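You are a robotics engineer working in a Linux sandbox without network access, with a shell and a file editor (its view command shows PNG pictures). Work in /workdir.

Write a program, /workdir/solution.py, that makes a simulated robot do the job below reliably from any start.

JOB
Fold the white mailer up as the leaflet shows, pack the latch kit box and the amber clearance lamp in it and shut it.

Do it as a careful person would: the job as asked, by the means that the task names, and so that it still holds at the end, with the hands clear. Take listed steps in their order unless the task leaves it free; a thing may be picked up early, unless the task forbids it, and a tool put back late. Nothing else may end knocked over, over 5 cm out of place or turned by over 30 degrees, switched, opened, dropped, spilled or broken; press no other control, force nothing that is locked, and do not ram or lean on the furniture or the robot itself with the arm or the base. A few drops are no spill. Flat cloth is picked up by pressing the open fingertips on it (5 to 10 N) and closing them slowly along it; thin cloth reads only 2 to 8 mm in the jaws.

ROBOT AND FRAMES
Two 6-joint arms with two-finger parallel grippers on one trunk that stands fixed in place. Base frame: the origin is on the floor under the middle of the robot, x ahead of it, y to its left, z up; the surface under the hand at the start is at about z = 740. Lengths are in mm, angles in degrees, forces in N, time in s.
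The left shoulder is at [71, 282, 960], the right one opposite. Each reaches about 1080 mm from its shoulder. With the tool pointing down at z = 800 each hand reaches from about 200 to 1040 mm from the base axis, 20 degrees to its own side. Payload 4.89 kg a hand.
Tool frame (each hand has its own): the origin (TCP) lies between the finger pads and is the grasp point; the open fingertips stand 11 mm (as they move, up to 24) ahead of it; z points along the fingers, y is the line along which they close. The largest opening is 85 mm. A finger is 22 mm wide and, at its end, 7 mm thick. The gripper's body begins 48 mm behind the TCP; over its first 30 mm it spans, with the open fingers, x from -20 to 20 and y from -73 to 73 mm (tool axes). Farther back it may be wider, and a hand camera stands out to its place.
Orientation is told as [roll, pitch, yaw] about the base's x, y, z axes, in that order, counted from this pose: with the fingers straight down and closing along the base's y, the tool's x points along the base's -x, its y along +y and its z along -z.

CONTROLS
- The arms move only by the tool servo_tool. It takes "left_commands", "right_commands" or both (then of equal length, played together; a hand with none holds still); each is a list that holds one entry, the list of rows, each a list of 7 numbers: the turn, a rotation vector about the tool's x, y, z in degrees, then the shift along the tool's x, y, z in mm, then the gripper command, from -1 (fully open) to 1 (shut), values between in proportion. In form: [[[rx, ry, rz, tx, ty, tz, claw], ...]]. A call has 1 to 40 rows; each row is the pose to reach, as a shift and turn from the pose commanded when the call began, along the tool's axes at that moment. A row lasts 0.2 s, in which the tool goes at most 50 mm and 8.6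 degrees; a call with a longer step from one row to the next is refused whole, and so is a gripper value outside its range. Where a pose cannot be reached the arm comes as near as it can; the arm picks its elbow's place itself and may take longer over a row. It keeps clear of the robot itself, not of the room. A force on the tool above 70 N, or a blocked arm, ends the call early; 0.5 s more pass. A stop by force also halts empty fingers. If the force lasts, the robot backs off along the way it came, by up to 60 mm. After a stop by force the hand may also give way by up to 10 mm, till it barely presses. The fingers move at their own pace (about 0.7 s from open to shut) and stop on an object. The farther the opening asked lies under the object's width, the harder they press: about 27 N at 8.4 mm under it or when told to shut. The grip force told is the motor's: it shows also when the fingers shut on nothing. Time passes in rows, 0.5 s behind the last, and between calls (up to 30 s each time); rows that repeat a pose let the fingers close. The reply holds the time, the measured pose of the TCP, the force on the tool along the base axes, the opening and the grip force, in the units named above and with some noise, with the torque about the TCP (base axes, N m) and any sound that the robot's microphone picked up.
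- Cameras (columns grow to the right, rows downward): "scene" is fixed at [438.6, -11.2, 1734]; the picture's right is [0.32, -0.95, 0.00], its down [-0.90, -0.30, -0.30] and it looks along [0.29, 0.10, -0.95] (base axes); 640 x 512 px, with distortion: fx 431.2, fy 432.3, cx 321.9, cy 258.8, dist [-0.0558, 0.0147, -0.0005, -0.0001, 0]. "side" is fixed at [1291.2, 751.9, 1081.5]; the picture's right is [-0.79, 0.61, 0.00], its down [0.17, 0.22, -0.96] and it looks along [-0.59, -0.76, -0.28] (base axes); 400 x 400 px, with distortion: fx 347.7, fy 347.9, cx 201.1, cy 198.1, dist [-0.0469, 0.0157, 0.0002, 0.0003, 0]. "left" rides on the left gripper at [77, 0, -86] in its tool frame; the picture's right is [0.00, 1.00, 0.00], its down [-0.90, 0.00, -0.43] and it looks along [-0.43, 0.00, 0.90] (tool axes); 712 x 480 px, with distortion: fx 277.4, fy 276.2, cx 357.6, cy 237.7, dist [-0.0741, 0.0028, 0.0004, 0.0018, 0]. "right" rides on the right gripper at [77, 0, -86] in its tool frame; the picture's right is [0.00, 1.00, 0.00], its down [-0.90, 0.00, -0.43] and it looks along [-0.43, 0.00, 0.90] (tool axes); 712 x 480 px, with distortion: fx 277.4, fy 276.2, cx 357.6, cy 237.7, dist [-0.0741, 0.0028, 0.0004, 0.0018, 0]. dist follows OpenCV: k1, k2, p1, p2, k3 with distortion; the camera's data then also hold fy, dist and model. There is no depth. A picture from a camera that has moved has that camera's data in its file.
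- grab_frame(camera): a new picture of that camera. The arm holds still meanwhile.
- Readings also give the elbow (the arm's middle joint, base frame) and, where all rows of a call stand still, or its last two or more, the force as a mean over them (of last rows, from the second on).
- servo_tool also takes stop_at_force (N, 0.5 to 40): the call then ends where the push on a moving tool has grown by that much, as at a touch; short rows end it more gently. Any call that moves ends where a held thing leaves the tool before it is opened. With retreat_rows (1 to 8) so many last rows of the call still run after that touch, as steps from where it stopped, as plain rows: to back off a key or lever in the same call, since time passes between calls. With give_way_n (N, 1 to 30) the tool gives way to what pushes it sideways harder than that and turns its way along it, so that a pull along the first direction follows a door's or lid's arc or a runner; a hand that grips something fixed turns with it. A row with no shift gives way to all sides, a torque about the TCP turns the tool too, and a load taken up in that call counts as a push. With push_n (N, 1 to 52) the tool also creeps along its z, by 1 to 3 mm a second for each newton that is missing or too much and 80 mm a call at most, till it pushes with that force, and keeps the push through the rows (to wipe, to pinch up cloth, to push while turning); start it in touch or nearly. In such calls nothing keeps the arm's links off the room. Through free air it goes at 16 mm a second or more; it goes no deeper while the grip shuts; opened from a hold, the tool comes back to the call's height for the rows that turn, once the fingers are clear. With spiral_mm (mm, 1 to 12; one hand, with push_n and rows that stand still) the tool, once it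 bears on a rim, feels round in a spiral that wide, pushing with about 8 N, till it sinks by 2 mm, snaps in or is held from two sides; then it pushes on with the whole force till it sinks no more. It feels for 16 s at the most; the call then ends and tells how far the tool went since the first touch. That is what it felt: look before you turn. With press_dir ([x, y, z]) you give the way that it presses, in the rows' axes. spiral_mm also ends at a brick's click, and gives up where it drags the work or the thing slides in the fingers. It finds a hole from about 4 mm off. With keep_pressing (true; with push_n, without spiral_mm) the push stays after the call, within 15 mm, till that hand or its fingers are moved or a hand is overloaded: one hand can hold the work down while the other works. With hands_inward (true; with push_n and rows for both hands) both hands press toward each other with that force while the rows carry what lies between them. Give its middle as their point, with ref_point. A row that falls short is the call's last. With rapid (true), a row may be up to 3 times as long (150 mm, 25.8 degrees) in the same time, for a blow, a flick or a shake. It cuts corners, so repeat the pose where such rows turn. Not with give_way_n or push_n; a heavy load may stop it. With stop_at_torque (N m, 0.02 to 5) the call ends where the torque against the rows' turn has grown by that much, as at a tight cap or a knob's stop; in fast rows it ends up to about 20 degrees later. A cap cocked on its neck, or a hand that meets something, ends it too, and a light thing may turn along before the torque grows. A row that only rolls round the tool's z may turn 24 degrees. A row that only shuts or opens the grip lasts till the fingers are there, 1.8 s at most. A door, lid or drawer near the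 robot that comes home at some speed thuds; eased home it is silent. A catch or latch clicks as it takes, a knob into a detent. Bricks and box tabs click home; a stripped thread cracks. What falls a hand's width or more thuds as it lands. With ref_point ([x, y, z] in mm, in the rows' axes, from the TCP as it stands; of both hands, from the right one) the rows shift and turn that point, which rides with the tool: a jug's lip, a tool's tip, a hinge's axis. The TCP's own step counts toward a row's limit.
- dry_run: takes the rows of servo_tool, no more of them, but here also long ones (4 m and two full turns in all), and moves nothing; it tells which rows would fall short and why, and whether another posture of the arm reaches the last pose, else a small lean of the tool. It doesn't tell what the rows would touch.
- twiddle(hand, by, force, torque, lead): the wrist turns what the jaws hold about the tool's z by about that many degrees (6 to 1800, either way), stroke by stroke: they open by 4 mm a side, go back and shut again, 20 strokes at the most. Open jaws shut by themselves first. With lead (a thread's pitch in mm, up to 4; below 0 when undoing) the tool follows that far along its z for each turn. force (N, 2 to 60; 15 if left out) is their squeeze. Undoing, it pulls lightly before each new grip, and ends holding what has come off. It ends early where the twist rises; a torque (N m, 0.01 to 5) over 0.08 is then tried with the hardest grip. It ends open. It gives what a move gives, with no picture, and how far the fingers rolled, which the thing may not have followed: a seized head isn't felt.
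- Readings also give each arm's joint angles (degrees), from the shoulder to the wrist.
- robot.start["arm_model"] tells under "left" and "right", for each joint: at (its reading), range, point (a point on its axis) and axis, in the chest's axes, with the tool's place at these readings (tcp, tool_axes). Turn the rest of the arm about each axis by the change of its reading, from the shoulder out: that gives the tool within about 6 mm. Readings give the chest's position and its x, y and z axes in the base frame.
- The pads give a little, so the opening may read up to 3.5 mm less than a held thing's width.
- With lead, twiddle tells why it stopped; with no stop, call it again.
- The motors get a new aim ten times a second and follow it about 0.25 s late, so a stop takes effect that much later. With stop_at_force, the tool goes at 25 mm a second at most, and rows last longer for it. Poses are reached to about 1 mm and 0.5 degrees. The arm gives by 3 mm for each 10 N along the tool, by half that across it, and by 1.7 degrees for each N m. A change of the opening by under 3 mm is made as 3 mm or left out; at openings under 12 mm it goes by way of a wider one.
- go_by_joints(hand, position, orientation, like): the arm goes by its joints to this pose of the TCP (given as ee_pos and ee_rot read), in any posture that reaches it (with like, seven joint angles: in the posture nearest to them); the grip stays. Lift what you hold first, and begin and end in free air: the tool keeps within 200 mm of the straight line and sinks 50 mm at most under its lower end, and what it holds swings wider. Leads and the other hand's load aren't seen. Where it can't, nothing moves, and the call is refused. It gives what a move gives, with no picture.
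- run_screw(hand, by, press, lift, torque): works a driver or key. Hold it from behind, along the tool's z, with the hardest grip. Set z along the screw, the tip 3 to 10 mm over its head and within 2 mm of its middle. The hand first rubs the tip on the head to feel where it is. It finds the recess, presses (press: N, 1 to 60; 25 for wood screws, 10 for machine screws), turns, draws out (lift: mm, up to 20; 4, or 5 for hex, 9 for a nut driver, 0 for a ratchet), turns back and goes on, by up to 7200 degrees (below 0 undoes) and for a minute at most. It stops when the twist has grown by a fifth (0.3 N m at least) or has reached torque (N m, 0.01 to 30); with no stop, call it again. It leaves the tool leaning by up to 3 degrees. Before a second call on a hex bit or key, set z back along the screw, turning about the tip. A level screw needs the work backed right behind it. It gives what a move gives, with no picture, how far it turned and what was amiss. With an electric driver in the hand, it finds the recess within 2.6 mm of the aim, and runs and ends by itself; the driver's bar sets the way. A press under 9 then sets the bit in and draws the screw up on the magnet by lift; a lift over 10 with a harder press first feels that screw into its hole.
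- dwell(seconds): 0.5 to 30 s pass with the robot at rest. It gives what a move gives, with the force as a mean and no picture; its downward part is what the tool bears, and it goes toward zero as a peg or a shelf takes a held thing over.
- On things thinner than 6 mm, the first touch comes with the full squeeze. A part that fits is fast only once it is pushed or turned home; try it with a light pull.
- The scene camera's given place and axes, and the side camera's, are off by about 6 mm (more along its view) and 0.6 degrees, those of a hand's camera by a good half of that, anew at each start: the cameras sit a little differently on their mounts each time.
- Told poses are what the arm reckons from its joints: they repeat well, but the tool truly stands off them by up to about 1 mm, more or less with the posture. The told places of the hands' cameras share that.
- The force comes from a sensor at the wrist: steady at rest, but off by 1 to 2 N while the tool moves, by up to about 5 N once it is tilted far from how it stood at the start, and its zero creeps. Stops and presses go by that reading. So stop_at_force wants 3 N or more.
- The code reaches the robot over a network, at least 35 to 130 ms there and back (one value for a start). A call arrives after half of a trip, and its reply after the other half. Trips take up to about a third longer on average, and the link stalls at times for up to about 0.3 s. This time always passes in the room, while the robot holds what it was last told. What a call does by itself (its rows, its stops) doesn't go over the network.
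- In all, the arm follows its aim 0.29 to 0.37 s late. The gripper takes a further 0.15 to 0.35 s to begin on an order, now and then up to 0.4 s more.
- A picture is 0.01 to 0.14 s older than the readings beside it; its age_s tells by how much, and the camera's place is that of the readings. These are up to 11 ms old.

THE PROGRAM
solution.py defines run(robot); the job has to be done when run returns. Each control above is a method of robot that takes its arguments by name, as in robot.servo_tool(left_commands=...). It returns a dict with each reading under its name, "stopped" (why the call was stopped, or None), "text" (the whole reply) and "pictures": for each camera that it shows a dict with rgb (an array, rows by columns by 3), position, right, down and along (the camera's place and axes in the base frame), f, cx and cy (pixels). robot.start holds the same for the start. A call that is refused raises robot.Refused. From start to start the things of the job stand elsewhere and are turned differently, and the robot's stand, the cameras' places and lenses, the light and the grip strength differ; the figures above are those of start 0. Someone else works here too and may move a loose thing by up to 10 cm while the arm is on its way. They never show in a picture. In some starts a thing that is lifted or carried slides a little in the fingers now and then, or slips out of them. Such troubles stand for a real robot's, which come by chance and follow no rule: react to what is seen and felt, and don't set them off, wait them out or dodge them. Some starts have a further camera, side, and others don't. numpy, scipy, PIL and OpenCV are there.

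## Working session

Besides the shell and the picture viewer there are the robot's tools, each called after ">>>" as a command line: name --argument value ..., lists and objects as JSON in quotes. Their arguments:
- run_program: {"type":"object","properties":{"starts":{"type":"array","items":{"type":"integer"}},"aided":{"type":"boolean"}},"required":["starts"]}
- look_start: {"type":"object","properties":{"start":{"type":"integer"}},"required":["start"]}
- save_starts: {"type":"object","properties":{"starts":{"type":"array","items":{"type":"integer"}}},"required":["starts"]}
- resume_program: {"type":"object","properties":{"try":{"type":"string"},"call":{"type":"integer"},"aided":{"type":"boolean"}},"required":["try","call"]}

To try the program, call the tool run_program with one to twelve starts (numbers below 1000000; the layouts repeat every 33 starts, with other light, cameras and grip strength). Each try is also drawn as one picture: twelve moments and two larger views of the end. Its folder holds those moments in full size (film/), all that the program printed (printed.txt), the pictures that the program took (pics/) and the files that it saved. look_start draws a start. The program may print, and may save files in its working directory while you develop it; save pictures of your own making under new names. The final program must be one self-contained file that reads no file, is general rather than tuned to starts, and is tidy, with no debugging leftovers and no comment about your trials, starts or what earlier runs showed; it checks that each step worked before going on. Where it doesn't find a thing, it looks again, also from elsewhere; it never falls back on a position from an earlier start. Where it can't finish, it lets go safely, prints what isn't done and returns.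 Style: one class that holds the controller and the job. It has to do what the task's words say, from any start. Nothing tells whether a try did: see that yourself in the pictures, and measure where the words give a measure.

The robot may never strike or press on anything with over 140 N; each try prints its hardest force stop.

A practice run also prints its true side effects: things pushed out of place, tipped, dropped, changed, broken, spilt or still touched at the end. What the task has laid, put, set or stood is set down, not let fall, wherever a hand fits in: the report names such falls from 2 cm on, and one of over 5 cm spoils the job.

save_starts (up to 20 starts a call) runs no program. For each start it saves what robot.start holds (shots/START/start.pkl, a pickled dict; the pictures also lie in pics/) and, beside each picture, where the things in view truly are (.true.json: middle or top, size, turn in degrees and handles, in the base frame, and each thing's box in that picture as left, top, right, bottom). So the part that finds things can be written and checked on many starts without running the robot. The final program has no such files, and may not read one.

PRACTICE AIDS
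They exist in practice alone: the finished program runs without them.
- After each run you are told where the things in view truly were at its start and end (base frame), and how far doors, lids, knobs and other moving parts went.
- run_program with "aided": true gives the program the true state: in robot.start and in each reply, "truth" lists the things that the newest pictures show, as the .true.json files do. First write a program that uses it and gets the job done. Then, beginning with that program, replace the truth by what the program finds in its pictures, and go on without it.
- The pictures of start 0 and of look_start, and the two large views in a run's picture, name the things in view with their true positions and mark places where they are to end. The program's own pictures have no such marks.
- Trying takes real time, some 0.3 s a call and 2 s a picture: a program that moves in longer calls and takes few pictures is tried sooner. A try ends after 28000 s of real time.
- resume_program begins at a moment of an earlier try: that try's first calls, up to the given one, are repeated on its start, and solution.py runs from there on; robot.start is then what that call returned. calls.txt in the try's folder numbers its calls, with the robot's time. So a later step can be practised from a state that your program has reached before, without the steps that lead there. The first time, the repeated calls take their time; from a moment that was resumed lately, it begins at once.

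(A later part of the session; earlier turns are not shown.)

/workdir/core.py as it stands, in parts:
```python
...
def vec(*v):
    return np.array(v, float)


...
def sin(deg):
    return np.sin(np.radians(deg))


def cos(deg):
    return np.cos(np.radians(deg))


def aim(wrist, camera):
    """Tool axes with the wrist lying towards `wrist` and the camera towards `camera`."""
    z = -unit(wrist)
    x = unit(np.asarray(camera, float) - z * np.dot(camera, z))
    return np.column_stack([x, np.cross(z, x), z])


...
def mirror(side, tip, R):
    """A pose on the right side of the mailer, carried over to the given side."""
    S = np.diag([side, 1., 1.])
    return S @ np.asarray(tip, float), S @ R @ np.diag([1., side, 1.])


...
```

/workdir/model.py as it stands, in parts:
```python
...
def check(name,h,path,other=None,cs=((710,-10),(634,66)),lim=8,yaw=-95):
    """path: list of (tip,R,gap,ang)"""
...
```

```bash
cd /workdir; cat > paths.py <<'E'


# The mailer's frame: origin on the bench under the middle of its floor, x to its right, y towards its lid.
HALF_CARD = 1.4
PAD = np.array([(x, y, z) for x in (-11, 11) for y, z in ((-6.5, 0), (6.5, 0), (-12.5, -6.5), (12.5, -6.5))])


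def lean(tilt, heading):
    """The way from fingertips to wrist: `tilt` from upright, towards `heading` (0 right, 90 back)."""
    return vec(sin(tilt) * cos(heading), sin(tilt) * sin(heading), cos(tilt))


def against(point, normal, R, pad=PAD):
    """Fingertip position at which the pad touches the face of a panel whose middle plane holds `point`."""
    return point + normal * (HALF_CARD + np.max(-(pad @ R.T) @ normal))


def hinged(pivot, out, angle, radius):
    """Point at `radius` on a panel that lay flat towards `out` and is raised by `angle`, and its outer normal."""
    return pivot + radius * (cos(angle) * out + sin(angle) * Z), sin(angle) * out - cos(angle) * Z


def span(first, last, step):
    return np.linspace(first, last, int(np.ceil(abs(last - first) / step)) + 1)


def back_wall_pose(angle):
    """The right hand behind the right wing, with the back wall and lid raised by `angle`."""
    R = aim(lean(60, 0), Z)
    point, normal = hinged(vec(114, 54, HALF_CARD), Y, angle, np.interp(angle, (50, 110), (128, 112)))
    return against(point, normal, R), R


def front_wall_pose(angle):
    R = aim(lean(np.interp(angle, (80, 137), (50, 8)), -90), X)
    point, normal = hinged(vec(40, -54, HALF_CARD), -Y, angle, 46)
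    tip = against(point, normal, R)
    return vec(*tip[:2], max(tip[2], 7.)), R


def ear_pose(end, angle, wall):
    """A right ear, of the front (-1) or back (1) wall that stands at `wall`, turned in by `angle`."""
    root, outer = hinged(vec(90, 54 * end, HALF_CARD), end * Y, wall, 30)
    if end > 0:
        R = aim(lean(np.interp(angle, (25, 110), (55, 18)), np.interp(angle, (25, 110), (0, -25))), -Y)
    else:
        R = aim(lean(15, 0), -Y)
    point = root + 37 * (cos(angle) * X - sin(angle) * outer)
    return against(point, sin(angle) * X + cos(angle) * outer, R), R


def roll_pose(outer, bend):
    """The right outer wall raised by `outer`, the inner wall turned on by `bend`: the leading finger pushes it."""
    top, _ = hinged(vec(93.4, 0, HALF_CARD), X, outer, 63)
    root, _ = hinged(top, X, outer + bend / 2, 6.9)
    total = outer + bend
    point, normal = hinged(root, X, total, np.interp(total, (60, 130, 200, 250), (44, 40, 42, 38)))
    R = aim(lean(np.interp(total, (60, 150), (50, 0)), 0), -Y)
    lead = -R[:, 1] * np.sign(R[0, 1])
    finger = PAD[PAD @ R.T @ lead > 0]
    finger = np.vstack([finger, PAD[PAD[:, 2] == 0] * (1, 0, 1)])
    pad = against(point, normal, R, finger)
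    pad[2] = max(pad[2], 7.)
    gap = np.interp(total, (100, 150), (0, 58)) if total < 185 else 0
    if total >= 185:
        gap = 95.5 + np.interp(total, (190, 215), (6, 0)) - pad[0]
    return pad - lead * gap / 2, R, gap
E
cat > chk.py <<'E'
from model import *
exec(open('paths.py').read())
HB=(vec(0,-47,7),aim(lean(48,-90),-X),0)
check('holdback','left',[(*HB,{'back':a,'lid':3}) for a in (23,100,130,138)])
check('back','right',[(*back_wall_pose(a),0,{'back':a}) for a in span(20,138,10)],HB)
HL=(*mirror(-1,vec(25,20,7),aim(lean(38,-10),-Y)),0)
check('holdL','left',[(*HL,{'back':b,'front':a}) for a in span(0,138,10) for b in (80,90)])
check('front','right',[(*front_wall_pose(a),0,{'back':82,'front':a}) for a in span(20,138,10)],HL)
check('bear','right',[(*ear_pose(1,a,80),0,{'back':80,'front':80,'rbe':a}) for a in span(0,160,10)],HL)
check('fear','right',[(*ear_pose(-1,a,80),0,{'back':80,'front':80,'rbe':85,'rfe':a}) for a in span(0,160,10)],HL)
st=[(o,35) for o in span(0,90,10)]+[(90,b) for b in span(45,180,10)]
check('roll','right',[(*roll_pose(o,b),{'back':88,'front':88,'rbe':90,'rfe':90,'rout':o,'rtop':b/2,'rin':b/2}) for o,b in st],HL)
for o,b in st: print(o,b,roll_pose(o,b)[0],round(roll_pose(o,b)[2]),end='; ')
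E
python3 chk.py
```

```text
holdback pad-table:2@0 pad-base:0@0 pad-front:0@0 link-lid:0@3 link-flap:0@3
     (710, -10) err 0 q [ 32.  53. 105. 202. 110. -71.] [ 32.  53. 105. 202. 110. -71.] low 35 
     (634, 66) err 0 q [ 29.  49. 123. 217. 107. -74.] [ 29.  49. 123. 217. 107. -74.] low 34 
back pad-rwing:0@0 link-rwing:4@1
     (710, -10) err 0 q [ -6.  39.  64. 126.  30.  87.] [ -6.  64. 107. 144.  30.  88.] low 114 arms 192 grippers 105 othererr 0
     (634, 66) err 0 q [ -1.  37.  80. 145.  30.  99.] [  1.  59. 117. 165.  31. 102.] low 94 arms 192 grippers 105 othererr 0
holdL pad-table:2@0 pad-base:0@0 body-lwing:8@1 link-front:1@28 body-lfe:7@26 link-lfe:6@28
     (710, -10) err 0 q [  9.  51.  88. 149.  53.  10.] [  9.  51.  88. 149.  53.  10.] low 141 
     (634, 66) err 0 q [  3.  42. 106. 154.  52.   3.] [  3.  42. 106. 154.  52.   3.] low 153 
front pad-table:2@0 pad-front:0@0
     (710, -10) err 0 q [ 22.  39.  88. 137.  94. -64.] [ 34.  51. 114. 207. 119. -62.] low 32 arms 82 grippers 50 othererr 0
     (634, 66) err 0 q [ 30.  38.  91. 138.  95. -55.] [ 46.  50. 112. 199. 127. -51.] low 44 arms 82 grippers 50 othererr 0
bear pad-rbe:0@0
     (710, -10) err 0 q [ -6.  40.  88. 139.  35.  -2.] [ 12.  51. 100. 155.  77.  20.] low 133 arms 131 grippers 54 othererr 0
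     (634, 66) err 0 q [  0.  37.  95. 149.  35.   9.] [ 20.  48. 109. 166.  79.  28.] low 114 arms 131 grippers 54 othererr 0
fear pad-rfe:0@0
     (710, -10) err 0 q [  8.  33.  93. 137.  75.  13.] [ 14.  39. 106. 143.  76.  19.] low 228 arms 132 grippers 58 othererr 0
     (634, 66) err 0 q [ 17.  30.  99. 142.  76.  22.] [ 22.  37. 112. 149.  77.  28.] low 222 arms 132 grippers 58 othererr 0
roll pad-rin:0@0 pad-rout:0@24 pad-rtop:1@24 pad-rfe:3@24 pad-rbe:3@24 link-rout:2@24 link-rtop:2@24 link-rin:2@24
     (710, -10) err 0 q [-13.  32.  81. 120.  40. -12.] [ 17.  43. 105. 138.  90.  22.] low 140 arms 111 grippers 40 othererr 0
     (634, 66) err 0 q [ -6.  28.  86. 122.  40.  -2.] [ 25.  41. 117. 155.  90.  30.] low 140 arms 111 grippers 40 othererr 0
0.0 35 [207.3   0.   16.9] 0; 10.0 35 [202.1   0.   37.2] 0; 20.0 35 [193.    0.   56.4] 0; 30.0 35 [180.6   0.   73.2] 0; 40.0 35 [165.9   0.   86.9] 0; 50.0 35 [149.    0.   97.7] 0; 60.0 35 [130.5   0.  105.2] 0; 70.0 35 [113.7   0.  108. ] 6; 80.0 35 [ 99.9   0.  107. ] 17; 90.0 35 [ 86.9   0.  103.8] 29; 90 45.0 [ 86.2   0.  100. ] 41; 90 54.64285714285714 [86.   0.  96.6] 52; 90 64.28571428571428 [83.9  0.  91.7] 58; 90 73.92857142857143 [79.8  0.  84.3] 58; 90 83.57142857142857 [77.1  0.  76.3] 58; 90 93.21428571428571 [75.9  0.  68.2] 58; 90 102.85714285714286 [73.9  0.  60.8] 54; 90 112.5 [73.5  0.  53.5] 50; 90 122.14285714285714 [74.   0.  47.1] 44; 90 131.78571428571428 [75.8  0.  41.4] 39; 90 141.42857142857142 [78.3  0.  36.7] 34; 90 151.07142857142856 [81.1  0.  32.9] 29; 90 160.71428571428572 [84.1  0.  30.2] 23; 90 170.35714285714283 [87.1  0.  27.8] 17; 90 180.0 [90.3  0.  26.4] 10; 
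```

```bash
cd /workdir && ls && cat core.py && cat paths.py && cat exp.py
```

```text
base.py
chk.py
core.py
exp.py
geo.py
kin.py
model.py
mont.py
paths.py
pics
runs
shots
solution.py
start0
v
import numpy as np
import cv2
from scipy.spatial.transform import Rotation as Rot
np.set_printoptions(precision=1, suppress=True, linewidth=200)

HANDS = ('left', 'right')
HAND = {-1: 'left', 1: 'right'}
DOWN = np.diag([-1., 1., -1.])
X, Y, Z = np.eye(3)


def vec(*v):
    return np.array(v, float)


def unit(v):
    return np.asarray(v, float) / np.linalg.norm(v)


def rot(axis, deg):
    return Rot.from_rotvec(unit(axis) * np.radians(deg)).as_matrix()


def sin(deg):
    return np.sin(np.radians(deg))


def cos(deg):
    return np.cos(np.radians(deg))


def aim(wrist, camera):
    """Tool axes with the wrist lying towards `wrist` and the camera towards `camera`."""
    z = -unit(wrist)
    x = unit(np.asarray(camera, float) - z * np.dot(camera, z))
    return np.column_stack([x, np.cross(z, x), z])


def ahead(gap):
    """How far the fingertips stand ahead of the TCP at this opening."""
    return np.sqrt(57.5 ** 2 - (gap / 2 - 5.5) ** 2) - 33.2


def mirror(side, tip, R):
    """A pose on the right side of the mailer, carried over to the given side."""
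    S = np.diag([side, 1., 1.])
    return S @ np.asarray(tip, float), S @ R @ np.diag([1., side, 1.])


class Base:
    def __init__(self, robot):
        self.robot = robot
        self.last = robot.start
        self.cmd = {h: self.measured(h) for h in HANDS}
        self.gap = {h: min(85., self.last[h + '_finger_gap']) for h in HANDS}
        self.origin, self.axes = vec(0, 0, 740), np.eye(3)

    def measured(self, hand):
        R = Rot.from_euler('xyz', self.last[hand + '_ee_rot'], degrees=True).as_matrix()
        return np.array(self.last[hand + '_ee_pos'], float), R @ DOWN

    def local(self, hand, pose=None):
        """Fingertip and tool axes in the mailer's frame, as commanded unless a pose is given."""
        p, R = pose or self.cmd[hand]
        return self.axes.T @ (p + R[:, 2] * ahead(self.gap[hand]) - self.origin), self.axes.T @ R

    def tip(self, hand):
        return self.local(hand, self.measured(hand))[0]

    def force(self, hand):
        return self.axes.T @ np.array(self.last[hand + '_force'], float)

    def play(self, paths, step=40., turn=7., hold=0, **options):
        """Runs the hands through equally long lists of (fingertip, axes, opening), in the mailer's frame."""
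        now = {h: self.local(h) + (self.gap[h],) for h in paths}
        rows = {h: [] for h in paths}
        for targets in zip(*paths.values()):
            legs, n = {}, 1
            for h, target in zip(paths, targets):
                p, R, gap = (old if new is None else new for old, new in zip(now[h], (*target, None, None)))
                p0, R0, gap0 = now[h]
                swing = Rot.from_matrix(R0.T @ R).as_rotvec()
                angle = np.linalg.norm(swing)
                n = max(n, np.linalg.norm(p - p0) / step, (np.linalg.norm(p - p0) + 25 * angle) / 45, np.degrees(angle) / turn)
                legs[h] = p0, p - p0, R0, swing, gap0, gap - gap0
                now[h] = np.asarray(p, float), R, gap
            n = int(np.ceil(n - 1e-6))
            for h, (p0, shift, R0, swing, gap0, change) in legs.items():
                for k in np.arange(1, n + 1) / n:
                    R = self.axes @ R0 @ Rot.from_rotvec(swing * k).as_matrix()
                    gap = gap0 + change * k
                    rows[h].append((self.origin + self.axes @ (p0 + shift * k) - R[:, 2] * ahead(gap), R, gap))
        for h in rows:
            rows[h] += rows[h][-1:] * hold
        for first in range(0, max(map(len, rows.values())), 40):
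            commands = {}
            for h in rows:
                p0, R0 = self.cmd[h]
                commands[h + '_commands'] = [[
                    [*Rot.from_matrix(R0.T @ R).as_rotvec(degrees=True).tolist(), *(R0.T @ (p - p0)).tolist(),
                     float(np.clip(1 - gap / 42.5, -1, 1))] for p, R, gap in rows[h][first:first + 40]]]
            self.last = self.robot.servo_tool(**commands, **options)
            for h in rows:
                p, R, self.gap[h] = rows[h][first:first + 40][-1]
                self.cmd[h] = self.measured(h) if self.last['stopped'] else (p, R)
            if self.last['stopped'] or 'reach' in self.last['text']:
                print('!!', self.last['stopped'], [l for l in self.last['text'].split('\n') if 'reach' in l])
                break
        self.note()

    def note(self):
        for l in self.last['text'].split('\n'):
            if 'sound' in l or 'click' in l or 'thud' in l: print('  **', l)

    def move(self, hand, *path, **options):
        self.play({hand: list(path)}, **options)

    def go(self, hand, tip=None, R=None, gap=None, **options):
        self.move(hand, (tip, R, gap), **options)

    def shift(self, hand, by, **options):
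        self.go(hand, self.local(hand)[0] + by, **options)

    def press(self, hand, newtons, way=-Z, first=2.):
        """Leans on what lies just ahead with about this force; gives the force reached."""
        self.shift(hand, 0 * way, hold=2)
        zero, push, depth = self.force(hand), 0., first
        for _ in range(8):
            self.shift(hand, way * depth, step=2., hold=2)
            push = (zero - self.force(hand)) @ way
            if push > 0.85 * newtons:
                break
            depth = 2. if push < 2 else min(5., (newtons - push) / 4.5)
        return push

    # ---- development only
    def pic(self, cam):
        r = self.robot.grab_frame(camera=cam)
        self.truth = {t['name'].replace('white mailer ', ''): t for t in r.get('truth', [])}
        return r['pictures'][cam]

    def ang(self, *cams, tag=''):
        T = {}
        for cam in cams or ('scene',):
            self.pic(cam); T.update(self.truth)
        self.truth = T
        m = T.get('white mailer')
        short = lambda n: ''.join(w[0] for w in n.split()[:-1]).upper() + n.split()[-1]
        print('  ', tag, ' '.join(f"{short(n)}={t['now']:.0f}" for n, t in sorted(T.items()) if abs(t.get('now', 0)) > 1),
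              m and (self.axes.T @ (np.array(m['centre']) - self.origin), m['yaw'], m['tilt']))

    def rep(self, tag, *hands):
        print(tag, *[f"{h[0]} {self.tip(h)} F{self.force(h)} g{self.last[h + '_finger_gap']:.1f}" for h in hands or HANDS], f"#{self.robot._n}")

    def set_frame(self, x, y, yaw):
        self.origin, self.axes = vec(x, y, 740), rot(Z, yaw)

    def true_frame(self, *cams):
        T = {}
        for cam in cams or ('scene',):
            self.pic(cam); T.update(self.truth)
        A, B = [(0, 0)], [T['white mailer']['centre'][:2]] if 'white mailer' in T else []
        if not B: A = []
        flat = lambda n: n in T and abs(T[n]['now']) < 2
        piv = {'front wall': (0, -53.9), 'back wall': (0, 53.9), 'left outer wall': (-93.4, 0), 'right outer wall': (93.4, 0)}
        for sd, k in (('left', -1), ('right', 1)):
            if flat(sd + ' outer wall'): piv[sd + ' wall top'] = (k * 156.3, 0); piv[sd + ' inner wall'] = (k * 163.2, 0)
            if flat('front wall'): piv[sd + ' front ear'] = (k * 89.8, -86.2)
            if flat('back wall'):
                piv[sd + ' back ear'] = (k * 89.8, 86.3); piv['lid'] = (0, 116.9)
                if flat('lid'): piv[sd + ' lid wing'] = (k * 81.7, 168.1); piv['tuck flap'] = (0, 221.4)
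        for n, p in piv.items():
            if n in T: A.append(p); B.append(T[n]['pivot'][:2])
        A, B = np.array(A) @ [1, 1j], np.array(B) @ [1, 1j]
        r = np.sum((B - B.mean()) * np.conj(A - A.mean())); r /= abs(r); c = B.mean() - r * A.mean()
        self.set_frame(c.real, c.imag, np.degrees(np.angle(r)))
        print('   frame', self.origin[:2], f'{np.degrees(np.angle(r)):.1f}', len(A))


# The mailer's frame: origin on the bench under the middle of its floor, x to its right, y towards its lid.
HALF_CARD = 1.4
PAD = np.array([(x, y, z) for x in (-11, 11) for y, z in ((-6.5, 0), (6.5, 0), (-12.5, -6.5), (12.5, -6.5))])


def lean(tilt, heading):
    """The way from fingertips to wrist: `tilt` from upright, towards `heading` (0 right, 90 back)."""
    return vec(sin(tilt) * cos(heading), sin(tilt) * sin(heading), cos(tilt))


def against(point, normal, R, pad=PAD):
    """Fingertip position at which the pad touches the face of a panel whose middle plane holds `point`."""
    return point + normal * (HALF_CARD + np.max(-(pad @ R.T) @ normal))


def hinged(pivot, out, angle, radius):
    """Point at `radius` on a panel that lay flat towards `out` and is raised by `angle`, and its outer normal."""
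    return pivot + radius * (cos(angle) * out + sin(angle) * Z), sin(angle) * out - cos(angle) * Z


def span(first, last, step):
    return np.linspace(first, last, int(np.ceil(abs(last - first) / step)) + 1)


def back_wall_pose(angle):
    """The right hand behind the right wing, with the back wall and lid raised by `angle`."""
    R = aim(lean(60, 0), Z)
    point, normal = hinged(vec(114, 54, HALF_CARD), Y, angle, np.interp(angle, (50, 110), (128, 112)))
    return against(point, normal, R), R


def front_wall_pose(angle):
    R = aim(lean(np.interp(angle, (80, 137), (50, 8)), -90), X)
    point, normal = hinged(vec(40, -54, HALF_CARD), -Y, angle, 46)
    tip = against(point, normal, R)
    return vec(*tip[:2], max(tip[2], 7.)), R


def ear_pose(end, angle, wall):
    """A right ear, of the front (-1) or back (1) wall that stands at `wall`, turned in by `angle`."""
    root, outer = hinged(vec(90, 54 * end, HALF_CARD), end * Y, wall, 30)
    if end > 0:
        R = aim(lean(np.interp(angle, (25, 110), (55, 18)), np.interp(angle, (25, 110), (0, -25))), -Y)
    else:
        R = aim(lean(15, 0), -Y)
    point = root + 37 * (cos(angle) * X - sin(angle) * outer)
    return against(point, sin(angle) * X + cos(angle) * outer, R), R


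def roll_pose(outer, bend):
    """The right outer wall raised by `outer`, the inner wall turned on by `bend`: the leading finger pushes it."""
    top, _ = hinged(vec(93.4, 0, HALF_CARD), X, outer, 63)
    root, _ = hinged(top, X, outer + bend / 2, 6.9)
    total = outer + bend
    point, normal = hinged(root, X, total, np.interp(total, (60, 130, 200, 250), (44, 40, 42, 38)))
    R = aim(lean(np.interp(total, (60, 150), (50, 0)), 0), -Y)
    lead = -R[:, 1] * np.sign(R[0, 1])
    finger = PAD[PAD @ R.T @ lead > 0]
    finger = np.vstack([finger, PAD[PAD[:, 2] == 0] * (1, 0, 1)])
    pad = against(point, normal, R, finger)
    pad[2] = max(pad[2], 7.)
    gap = np.interp(total, (100, 150), (0, 58)) if total < 185 else 0
    if total >= 185:
        gap = 95.5 + np.interp(total, (190, 215), (6, 0)) - pad[0]
    return pad - lead * gap / 2, R, gap
def run(robot):
    s = Base(robot); s.set_frame(706.6, 61.5, -98.3)
    def pose(b, r=42):
        t = np.interp(b, [90,150], [51,0]); R = aim((sin(t),0,cos(t)), -Y)
        return vec(82+r*cos(b)+5*sin(b), 180, 1.4+max(5.6, r*sin(b)-5*cos(b))), R
    P = lambda a,b: [pose(k) for k in np.linspace(a,b,2+int(abs(a-b)/12))]
    for wait in (0,5,10,15,30,60,120):
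        s.move('right', *P(40,122), hold=3)
        for k in range(int(np.ceil(wait/30))): robot.dwell(seconds=min(30,wait))
        if wait in (0,120): s.ang()
        s.move('right', *P(122,40), hold=3); s.ang(tag=wait)
    robot.dwell(seconds=30); robot.dwell(seconds=30); s.ang(tag='rest')
```

```bash
cd /workdir && cat model.py && cat chk.py && cat geo.py && cat mont.py && cat kin.py
```

```text
import numpy as np, cv2
from core import *
from kin import ARM
T=1.4
def sym(pts): return pts+[(-x,y) for x,y in pts[::-1]]
PAN={'base':(None,None,None,sym([(93.4,-54),(93.4,54)])),
 'front':('base',(0,-54),(-1,0),sym([(90,-117.5),(90,-54)])),
 'back':('base',(0,54),(1,0),sym([(90,54),(90,117)])),
 'lid':('back',(0,117),(1,0),sym([(83,117),(83,221.5)])),
 'flap':('lid',(0,221.5),(1,0),sym([(78,221.5),(78,262),(72,274),(60,280)]))}
for s,n in ((1,'r'),(-1,'l')):
    for k,par,px,pts in (('fe','front',90,[(90,-115),(117,-114),(140.5,-100),(140.5,-58),(90,-58)]),('be','back',90,[(90,115),(117,114),(140.5,100),(140.5,58),(90,58)]),
        ('out','base',93.4,[(93.4,-56),(156.3,-56),(156.3,56),(93.4,56)]),('top',n+'out',156.3,[(156.3,-52),(163.2,-52),(163.2,52),(156.3,52)]),
        ('in',n+'top',163.2,[(163.2,-52),(225,-48.5),(228.5,-39),(228.5,39),(225,48.5),(163.2,52)]),('wing','lid',82,[(82,120),(100,124),(118,137),(138,164),(138,197),(82,216)])):
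        PAN[n+k]=(par,(s*px,0),(0,-s),[(s*x,y) for x,y in pts])
def poses(ang):
    P={}
    for n,(par,pv,ax,_) in PAN.items():
        if par is None: P[n]=(np.eye(3),vec(0,0,T)); continue
        R,t=P[par]; Q=rot((*ax,0),ang.get(n,0)); pv=vec(*pv,0); P[n]=(R@Q,t+R@(pv-Q@pv))
    return P
def box(lo,hi,d=3.5):
    g=[np.linspace(a,b,max(2,int((b-a)/d)+1)) for a,b in zip(lo,hi)]; G=np.stack(np.meshgrid(*g),-1).reshape(-1,3)
    return G[((G==lo)|(G==hi)).any(1)]
def bar(a,b,r,x):
    a=vec(*a);b=vec(*b);L=np.linalg.norm(b-a);u=(b-a)/L;n=vec(-u[1],u[0]); B=box((-x,-r*.7,-r),(x,L+r*.7,r))
    return np.c_[B[:,0],a+B[:,1:2]*u+B[:,2:3]*n]
_c={}
def grip(gap):
    """points in tool axes, origin at fingertip centre"""
    gap=round(gap)
    if gap in _c: return _c[gap]
    g=gap/2; a=ahead(gap); th=np.radians(46*(1-gap/85))
    drv=(30.6+31.5*np.cos(th)+6.1*np.sin(th),-83.5+31.5*np.sin(th)-6.1*np.cos(th)-a)
    pad=np.vstack([box((-11,g,-37.5),(11,g+6.5,0)),box((-11,g+6.5,-38),(11,g+12.5,-6.5))])
    link=np.vstack([bar((g+7,-44),(g+26,-48),6,14),bar((g+26,-48),drv,6,14),bar(drv,(30.6,-83.5-a),6,10),bar((g+7,-44),(12.7,-77-a),6,20)])
    m=vec(1,-1,1)
    cyl=np.array([(38*cos(t),38*sin(t),z-a) for t in range(0,360,10) for z in range(-290,-97,6)])
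    body=np.vstack([box((-20,-40,-100-a),(20,40,-66-a),5),cyl])
    cam=np.vstack([box((-13,-16,-24),(13,16,0))@rot(Y,-25.5).T+vec(77,0,-86-a),np.array([(x,y,-122+(x-38)*.45-a+dz) for x in range(38,76,4) for y in(-7,7) for dz in (-5,5)])])
    _c[gap]={'pad':np.vstack([pad,pad*m]),'link':np.vstack([link,link*m]),'body':body,'cam':cam}
    return _c[gap]
def pdist(poly,Q):
    poly=np.array(poly,float); A=poly; B=np.roll(poly,-1,0); E=B-A
    D=Q[:,None,:2]-A; t=np.clip((D*E).sum(-1)/(E*E).sum(-1),0,1); d=np.linalg.norm(D-t[...,None]*E,axis=-1).min(1)
    cr=E[:,0]*D[...,1]-E[:,1]*D[...,0]; d[(cr>=0).all(1)|(cr<=0).all(1)]=0
    return np.hypot(d,np.maximum(np.abs(Q[:,2])-T,0))
def clear(tip,R,gap,ang,lim=10):
    out={}; P=poses(ang)
    for part,G in grip(gap).items():
        W=G@R.T+tip
        if W[:,2].min()<lim: out[part,'table']=W[:,2].min()
        for n,(Rp,t) in P.items():
            Q=(W-t)@Rp; Q=Q[np.abs(Q[:,2])<lim+T]
            if len(Q):
                d=pdist(PAN[n][3],Q).min()
                if d<lim: out[part,n]=d
    return out
def world(tip,R,gap,c=(680,20),yaw=-95):
    M=rot(Z,yaw); R=M@R; return vec(*c,740)+M@tip-R[:,2]*ahead(gap),R
def segd(a,b,c,d):
    s=np.linspace(0,1,14)[:,None]; return np.linalg.norm((a+(b-a)*s)[:,None]-(c+(d-c)*s),axis=-1).min()
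def caps(h,q):
    p,R,P,A=ARM[h].fk(q); w=p-R[:,2]*242; ax=A[1]*(1 if h=='left' else -1)
    return [(P[1],P[2]-ax*131,58),(P[2],P[3],48),(P[3]+ax*45,P[4],48),(P[4]-unit(w-P[4])*45,w,48),(w-R[:,2]*45,p-R[:,2]*120,44)]
def check(name,h,path,other=None,cs=((710,-10),(634,66)),lim=8,yaw=-95):
    """path: list of (tip,R,gap,ang)"""
    worst={}
    for i,(tip,R,gap,ang) in enumerate(path):
        for k,d in clear(np.array(tip,float),R,gap,ang,lim).items():
            if d<worst.get(k,(99,))[0]: worst[k]=(d,i)
    print(name,' '.join(f'{a}-{b}:{d:.0f}@{i}' for (a,b),(d,i) in worst.items()))
    for c in cs:
        q=None;Q=[];E=[];D=[999,999]
        if other: qo,eo=ARM[HANDS[h=='left']].ik(*world(*other[:3],c,yaw)); Go=np.vstack(list(grip(other[2]).values()))[::5]@other[1].T+other[0]
        for tip,R,gap,ang in path:
            q,e=ARM[h].ik(*world(np.array(tip,float),R,gap,c,yaw),q); Q.append(q);E.append(e)
            if other:
                D[0]=min(D[0],min(segd(a,b,c_,d)-r-r2 for a,b,r in caps(h,q) for c_,d,r2 in caps(HANDS[h=='left'],qo)))
                from scipy.spatial import cKDTree
                D[1]=min(D[1],cKDTree(Go).query(np.vstack(list(grip(gap).values()))[::5]@R.T+tip)[0].min())
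        Q=np.array(Q); low=min(min(a[2],b[2])-r-740 for q in Q for a,b,r in caps(h,q)[1:4])
        print('    ',c,f'err {max(E):.0f} q',Q.min(0).round(),Q.max(0).round(),f'low {low:.0f}',(f'arms {D[0]:.0f} grippers {D[1]:.0f} othererr {eo:.0f}' if other else ''))
from model import *
exec(open('paths.py').read())
HB=(vec(0,-47,7),aim(lean(48,-90),-X),0)
check('holdback','left',[(*HB,{'back':a,'lid':3}) for a in (23,100,130,138)])
check('back','right',[(*back_wall_pose(a),0,{'back':a}) for a in span(20,138,10)],HB)
HL=(*mirror(-1,vec(25,20,7),aim(lean(38,-10),-Y)),0)
check('holdL','left',[(*HL,{'back':b,'front':a}) for a in span(0,138,10) for b in (80,90)])
check('front','right',[(*front_wall_pose(a),0,{'back':82,'front':a}) for a in span(20,138,10)],HL)
check('bear','right',[(*ear_pose(1,a,80),0,{'back':80,'front':80,'rbe':a}) for a in span(0,160,10)],HL)
check('fear','right',[(*ear_pose(-1,a,80),0,{'back':80,'front':80,'rbe':85,'rfe':a}) for a in span(0,160,10)],HL)
st=[(o,35) for o in span(0,90,10)]+[(90,b) for b in span(45,180,10)]
check('roll','right',[(*roll_pose(o,b),{'back':88,'front':88,'rbe':90,'rfe':90,'rout':o,'rtop':b/2,'rin':b/2}) for o,b in st],HL)
for o,b in st: print(o,b,roll_pose(o,b)[0],round(roll_pose(o,b)[2]),end='; ')
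import numpy as np, cv2, pickle, json, glob
def cam_of(p):
    K=np.array([[p['f'],0,p['cx']],[0,p.get('fy',p['f']),p['cy']],[0,0,1.]])
    R=np.array([p['right'],p['down'],p['along']],float)
    return K,np.array(p.get('dist',[0]*5),float),R,np.array(p['position'],float)
def back(p,uv,z):
    K,d,R,c=cam_of(p)
    n=cv2.undistortPoints(np.array(uv,float).reshape(-1,1,2),K,d).reshape(-1,2)
    r=np.c_[n,np.ones(len(n))]@R
    return c+r*((z-c[2])/r[:,2])[:,None]
def proj(p,P):
    K,d,R,c=cam_of(p)
    q=(np.array(P,float).reshape(-1,3)-c)@R.T
    return cv2.projectPoints(q,np.zeros(3),np.zeros(3),K,d)[0].reshape(-1,2)
def start(i): return pickle.load(open(f'/workdir/shots/{i}/start.pkl','rb'))
def truth(i):
    T={}
    for f in glob.glob(f'/workdir/shots/{i}/pics/*.true.json'):
        for t in json.load(open(f))['things']: T[t['name']]=t
    return T
def load(path):
    p=json.load(open(path[:-4]+'.json')); p['rgb']=cv2.imread(path)[:,:,::-1]; return p
def ortho(p,c,yaw,z,box,s=3):
    x=np.arange(box[0],box[1],1/s); y=np.arange(box[3],box[2],-1/s)
    X,Y=np.meshgrid(x,y); a=np.radians(yaw)
    P=np.stack([c[0]+X*np.cos(a)-Y*np.sin(a),c[1]+X*np.sin(a)+Y*np.cos(a),X*0+z],-1)
    K,d,R,cc=cam_of(p); q=(P-cc)@R.T; n=q[...,:2]/q[...,2:]
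    r2=(n**2).sum(-1); f=1+d[0]*r2+d[1]*r2**2
    u=n[...,0]*f+2*d[2]*n[...,0]*n[...,1]+d[3]*(r2+2*n[...,0]**2); v=n[...,1]*f+d[2]*(r2+2*n[...,1]**2)+2*d[3]*n[...,0]*n[...,1]
    return cv2.remap(np.ascontiguousarray(p['rgb'][:,:,::-1]),(u*K[0,0]+K[0,2]).astype('f4'),(v*K[1,1]+K[1,2]).astype('f4'),cv2.INTER_CUBIC)
import sys,cv2,numpy as np,glob
# mont.py run out cols scale pattern-or-names
run=glob.glob(f'/workdir/runs/{int(sys.argv[1]):03d}_*')[0]; cols=int(sys.argv[2]); sc=float(sys.argv[3])
fs=sorted(glob.glob(run+'/pics/*.png')); fs=[f for f in fs if '/000_' not in f]
sel=sys.argv[4] if len(sys.argv)>4 else ':'
if sel=='film': fs=sorted(glob.glob(run+'/film/*.png'))
elif ':' in sel: fs=eval(f'fs[{sel}]')
else: fs=[fs[int(k)] for k in sel.split(',')]
ims=[]
for f in fs:
    im=cv2.imread(f)
    if 'side' in f: im=cv2.resize(im[110:330,40:366],(712,480),interpolation=cv2.INTER_CUBIC)
    if 'scene' in f and len(sys.argv)>5:
        x,y=map(int,sys.argv[5].split(',')); im=cv2.resize(im[y-100:y+100,x-148:x+148],(712,480),interpolation=cv2.INTER_CUBIC)
    c=np.zeros((480,712,3),'u1'); im=im[:480,:712]; c[:im.shape[0],:im.shape[1]]=im
    c=cv2.resize(c,None,fx=sc,fy=sc,interpolation=cv2.INTER_AREA); cv2.putText(c,f.split('/')[-1][:-4],(5,18),0,.6,(0,0,255),2); ims.append(c)
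while len(ims)%cols: ims.append(ims[0]*0)
cv2.imwrite('/workdir/v/a.png',np.vstack([np.hstack(ims[i:i+cols]) for i in range(0,len(ims),cols)]))
import numpy as np, pickle
from scipy.spatial.transform import Rotation as Rot
from base import rot, unit, frame, R0
S=pickle.load(open('/workdir/shots/0/start.pkl','rb'))
def rod(a,t):
    K=np.array([[0,-a[2],a[1]],[a[2],0,-a[0]],[-a[1],a[0],0]]); return np.eye(3)+np.sin(t)*K+(1-np.cos(t))*K@K
class Arm:
    def __init__(s,h):
        m=S['arm_model'][h]; k=[0,1,3,4,5,6]; c=np.array(S['chest position'])
        s.q0=np.array(m['at'])[k]; s.rng=np.array(m['range'])[k]; s.pt=np.array(m['point'])[k]+c; s.ax=np.array([unit(m['axis'][i]) for i in k])
        s.tcp=np.array(m['tcp'])+c; s.R=np.array(m['tool_axes']).T
    def fk(s,q):
        R=np.eye(3); t=np.zeros(3); P=[];A=[]
        for i in range(6):
            P.append(R@s.pt[i]+t); A.append(R@s.ax[i])
            Ri=rod(s.ax[i],np.radians(q[i]-s.q0[i])); t=R@(s.pt[i]-Ri@s.pt[i])+t; R=R@Ri
        return R@s.tcp+t,R@s.R,np.array(P),np.array(A)
    def ik(s,p,R,q=None):
        q=s.q0.copy() if q is None else np.array(q,float)
        for it in range(60):
            p1,R1,P,A=s.fk(q)
            e=np.r_[(p-p1)/200,Rot.from_matrix(R@R1.T).as_rotvec()]
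            if np.linalg.norm(e)<1e-3: break
            J=np.vstack([np.cross(A,p1-P).T/200,A.T])
            d=J.T@np.linalg.solve(J@J.T+1e-3*np.eye(6),e); d*=min(1,0.3/np.abs(d).max())
            q=np.clip(q+np.degrees(d),s.rng[:,0],s.rng[:,1])
        return q,np.linalg.norm(e)*200
ARM={h:Arm(h) for h in ('left','right')}
if __name__=='__main__':
    np.set_printoptions(precision=1,suppress=True)
    print(ARM['left'].fk([17.7,81.5,1.2,62.3,91.7,-2.3])[0], ARM['right'].fk([17.7, 65.4, 14.2, 89.6, 112.4, 64.9])[0])
    for h in ARM:
      for tilt in (-30,0,20,40):
        out=[]
        for y in (-200,-100,0,100,200,300):
            best=0
            for x in range(500,1150,10):
                d=unit([x-60,y-(420 if h=='left' else -420),0]); z=d*np.sin(np.radians(tilt))+[0,0,-np.cos(np.radians(tilt))]
                R=frame(z,np.cross([0,0,1],d)); q,e=ARM[h].ik(np.array([x,y,742])-z*24,R)
                if e<1 and q[2]>12: best=x
            out.append(best)
        print(h,tilt,out)
```

View /workdir/start0/pics/000_scene.png

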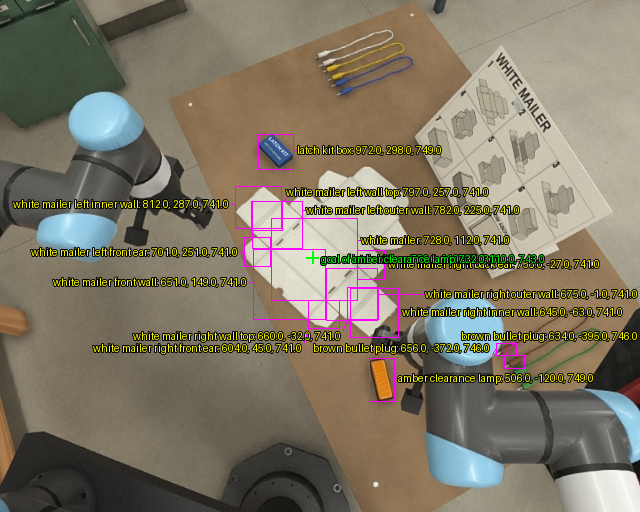

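```bash
cd /workdir && ls runs && ls runs/010_start0 && cat runs/010_start0/printed.txt | head -60 && wc -l runs/010_start0/calls.txt && head -c 1500 runs/010_start0/calls.txt; ls runs/009_start0; cat runs/009_start0/printed.txt | head -50
```

```text
003_start0
004_start0
005_start0
006_start0
007_start0
008_start0
009_start0
010_start0
011_start0
calls.txt
film
film.png
pics
printed.txt
solution.py
dragged l [-73.9 -50.6   3.1] F[-3.2  1.5  5.5] g0.0 r [207.3  52.3   2.9] F[-1.5 -2.2  8. ] g0.0 #17
   frame [706.6  61.5] -98.3 13
26.400000000000002
held l [-30.1 170.    3.9] F[-0.1 -7.9 24.1] g0.0 r [200.   -0.9 101. ] F[0.5 0.4 0.7] g0.0 #30
table r [147.3 179.7  -0.4] F[-0.   0.8  3.6] g0.0 #34
6.552379871445142
edge r [141.  180.2   0.1] F[ 6.6 -1.4  1.2] g0.0 #42
arc r [119.2 180.4  42.9] F[ 3.9 -0.6  2.6] g0.0 #43
    RLwing=53 (array([-0.5,  0.3,  2. ]), -98.0, 0)
    RLwing=24 (array([-0.5,  0.3,  2. ]), -98.0, 0)
   fold 100 [ 1.4 -0.8  1.5] RLwing=98 (array([-0.5,  0.3,  2. ]), -98.0, 0)
    RLwing=51 (array([-0.5,  0.3,  2. ]), -98.0, 0)
   fold 120 [ 1.5 -0.5  2.2] RLwing=118 (array([-0.5,  0.3,  2. ]), -98.0, 0)
    RLwing=64 (array([-0.5,  0.3,  2. ]), -98.0, 0)
   fold 140 [1.6 1.2 1.2] RLwing=138 (array([-0.5,  0.3,  2. ]), -98.0, 0)
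    RLwing=75 (array([-0.7,  1.3,  2. ]), -98.0, 0)
   fold 140 [1.5 1.  1. ] RLwing=138 (array([-0.7,  1.3,  2. ]), -98.0, 0)
waited r [ 52.3 179.8  32.8] F[1.3 0.7 1. ] g0.0 #63
    RLwing=82 (array([-0.7,  1.3,  2. ]), -98.0, 0)
   fold 150 [0.5 0.1 1.3] RLwing=147 (array([-0.7,  1.3,  2. ]), -98.0, 0)
    RLwing=86 (array([-0.7,  1.3,  2. ]), -98.0, 0)
   fold 160 [ 0.4 -0.5  1.3] RLwing=157 (array([-0.7,  1.3,  2. ]), -98.0, 0)
    RLwing=90 (array([-0.7,  1.3,  2. ]), -98.0, 0)
   fold 170 [0.6 0.4 0.9] RLwing=166 (array([-0.7,  1.3,  2. ]), -98.0, 0)
    RLwing=95 (array([-0.7,  1.3,  2. ]), -98.0, 0)
   fold 180 [ 1.6 -0.4  3.1] RLwing=172 (array([-0.7,  1.3,  2. ]), -98.0, 0)
    RLwing=99 (array([-0.7,  1.3,  2. ]), -98.0, 0)
   fold 180 [ 1.4 -1.1  3.3] RLwing=172 (array([-0.7,  1.3,  2. ]), -98.0, 0)
waited r [ 40.  180.4   8.5] F[ 0.7 -0.9  3.1] g0.0 #84
    RLwing=104 (array([-0.7,  1.3,  2. ]), -98.0, 0)
85 runs/010_start0/calls.txt
1 2.6 s servo_tool
2 4.0 s servo_tool
3 5.5 s servo_tool
4 6.9 s servo_tool
5 8.3 s servo_tool
6 9.8 s servo_tool
7 11.2 s servo_tool
8 12.6 s servo_tool
9 14.1 s servo_tool
10 15.5 s servo_tool
11 16.9 s servo_tool
12 18.4 s servo_tool
13 19.8 s servo_tool
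14 21.2 s servo_tool
15 22.7 s servo_tool
16 27.1 s servo_tool
17 28.3 s servo_tool
18 28.5 s grab_frame
19 29.9 s servo_tool
20 31.9 s servo_tool
21 33.1 s servo_tool
22 34.6 s servo_tool
23 36.0 s servo_tool
24 37.4 s servo_tool
25 38.9 s servo_tool
26 40.7 s servo_tool
27 42.5 s servo_tool
28 44.1 s servo_tool
29 45.6 s servo_tool
30 48.8 s servo_tool
31 50.2 s servo_tool
32 51.6 s servo_tool
33 53.1 s servo_tool
34 54.5 s servo_tool
35 55.9 s servo_tool
36 57.3 s servo_tool
37 58.7 s servo_tool
38 60.1 s servo_tool
39 61.6 s servo_tool
40 63.0 s servo_tool
41 64.5 s servo_tool
42 68.1 s servo_tool
43 68.2 s grab_frame
44 69.3 s servo_tool
45 69.4 s grab_frame
46 72.2 s servo_tool
47 74.4 s servo_tool
48 77.5 s servo_tool
49 77.6 s grab_frame
50 80.6 s servo_tool
51 80.8 s grab_frame
52 85.2 s servo_tool
53 85.3 s grab_frame
54 88.8 s servo_tool
55 88.9 s grab_frame
56 93.1 s servo_tool
57 93.3 s grab_frame
58 97.5 s servo_tool
59 97.7 s grab_frame
60 102.0 s servo_tool
61 102.1 s grab_frame
62 127.7 s dwell
63 131.9 s servo_tool
64 132.1 s grab_frame
65 137.7 s servo_tool
66 137.8 s grab_frame
67 142.4 s servo_tool
68 142.6 s grab_frame
69 147.4 s servo_tool
70 147.5 s grab_frame
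71 152.4 s servo_tool
72 152.5 s grab_fcalls.txt
film
film.png
pics
printed.txt
solution.py
10.200000000000001
drag l [-0.1  0.1  2.7] F[ 0.3 -3.9 10.8] g85.7 r [330.   -0.6 220.4] F[ 0.7 -0.2  0.1] g0.0 #10
dragged l [66.2  2.3  2.3] F[-3.8  0.1  9.1] g86.0 r [329.9  -0.5 220.3] F[0.3 0.  0.4] g0.0 #11
     (array([-26.4,   3.7,   1. ]), -108.0, 0)
25.700000000000003
held l [-30.2 170.3   3.8] F[ 0.6 -7.9 23.1] g0.0 r [245.1 -92.9 220.9] F[0.4 0.  0.5] g0.0 #23
table r [147.6 179.4   2. ] F[ 1.6 -0.8  4.9] g0.0 #26
0.2166700881678808
edge r [131.3 180.2   2.5] F[1.1 0.5 0.7] g0.0 #36
arc r [110.1 179.6  43.7] F[0.2 0.2 0.1] g0.0 #37
     (array([-26.5,   4.7,   2. ]), -108.0, 0)
     (array([-26.5,   4.7,   2. ]), -108.0, 0)
fold 100 r [ 78.7 179.4  43.7] F[ 0.3 -0.6  1.7] g0.0 #43
     (array([-26.5,   4.7,   2. ]), -108.0, 0)
     (array([-26.5,   4.7,   2. ]), -108.0, 0)
fold 120 r [ 64.5 180.1  40.4] F[ 0.6 -0.1  2. ] g0.0 #47
     (array([-26.5,   4.7,   2. ]), -108.0, 0)
     (array([-26.5,   4.7,   2. ]), -108.0, 0)
fold 140 r [ 52.7 179.7  32.2] F[1.  0.2 0.3] g0.0 #51
     (array([-26.5,   4.7,   2. ]), -108.0, 0)
     (array([-26.5,   4.7,   2. ]), -108.0, 0)
fold 140 r [ 51.9 179.7  32.2] F[0.4 0.  0.7] g0.0 #55
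     (array([-26.5,   4.7,   2. ]), -108.0, 0)
waited r [ 51.9 179.8  32.2] F[0.6 0.1 0.7] g0.0 #57
     (array([-26.5,   4.7,   2. ]), -108.0, 0)
fold 150 r [ 47.3 179.6  26.2] F[0.6 0.7 0.6] g0.0 #60
     (array([-26.5,   4.7,   2. ]), -108.0, 0)
     (array([-26.5,   4.7,   2. ]), -108.0, 0)
fold 160 r [ 43.3 179.7  19.8] F[0.2 0.8 0.6] g0.0 #64
     (array([-26.5,   4.7,   2. ]), -108.0, 0)
     (array([-26.5,   4.7,   2. ]), -108.0, 0)
fold 170 r [ 40.8 179.6  13.5] F[-0.2 -0.1  0.4] g0.0 #68
     (array([-26.5,   4.7,   2. ]), -108.0, 0)
     (array([-26.5,   4.7,   2. ]), -108.0, 0)
fold 180 r [ 39.  179.6   6.6] F[-0.1 -0.   0.2] g0.0 #72
     (array([-26.5,   4.7,   2. ]), -108.0, 0)
     (array([-26.5,   4.7,   2. ]), -108.0, 0)
fold 180 r [ 39.  180.    6.2] F[-0.1  0.1  0.3] g0.0 #76
     (array([-26.5,   4.7,   2. ]), -108.0, 0)
waited r [ 39.  180.    6.2] F[0.  0.  0.2] g0.0 #78
     (array([-26.5,   4.7,   2. ]), -108.0, 0)
```

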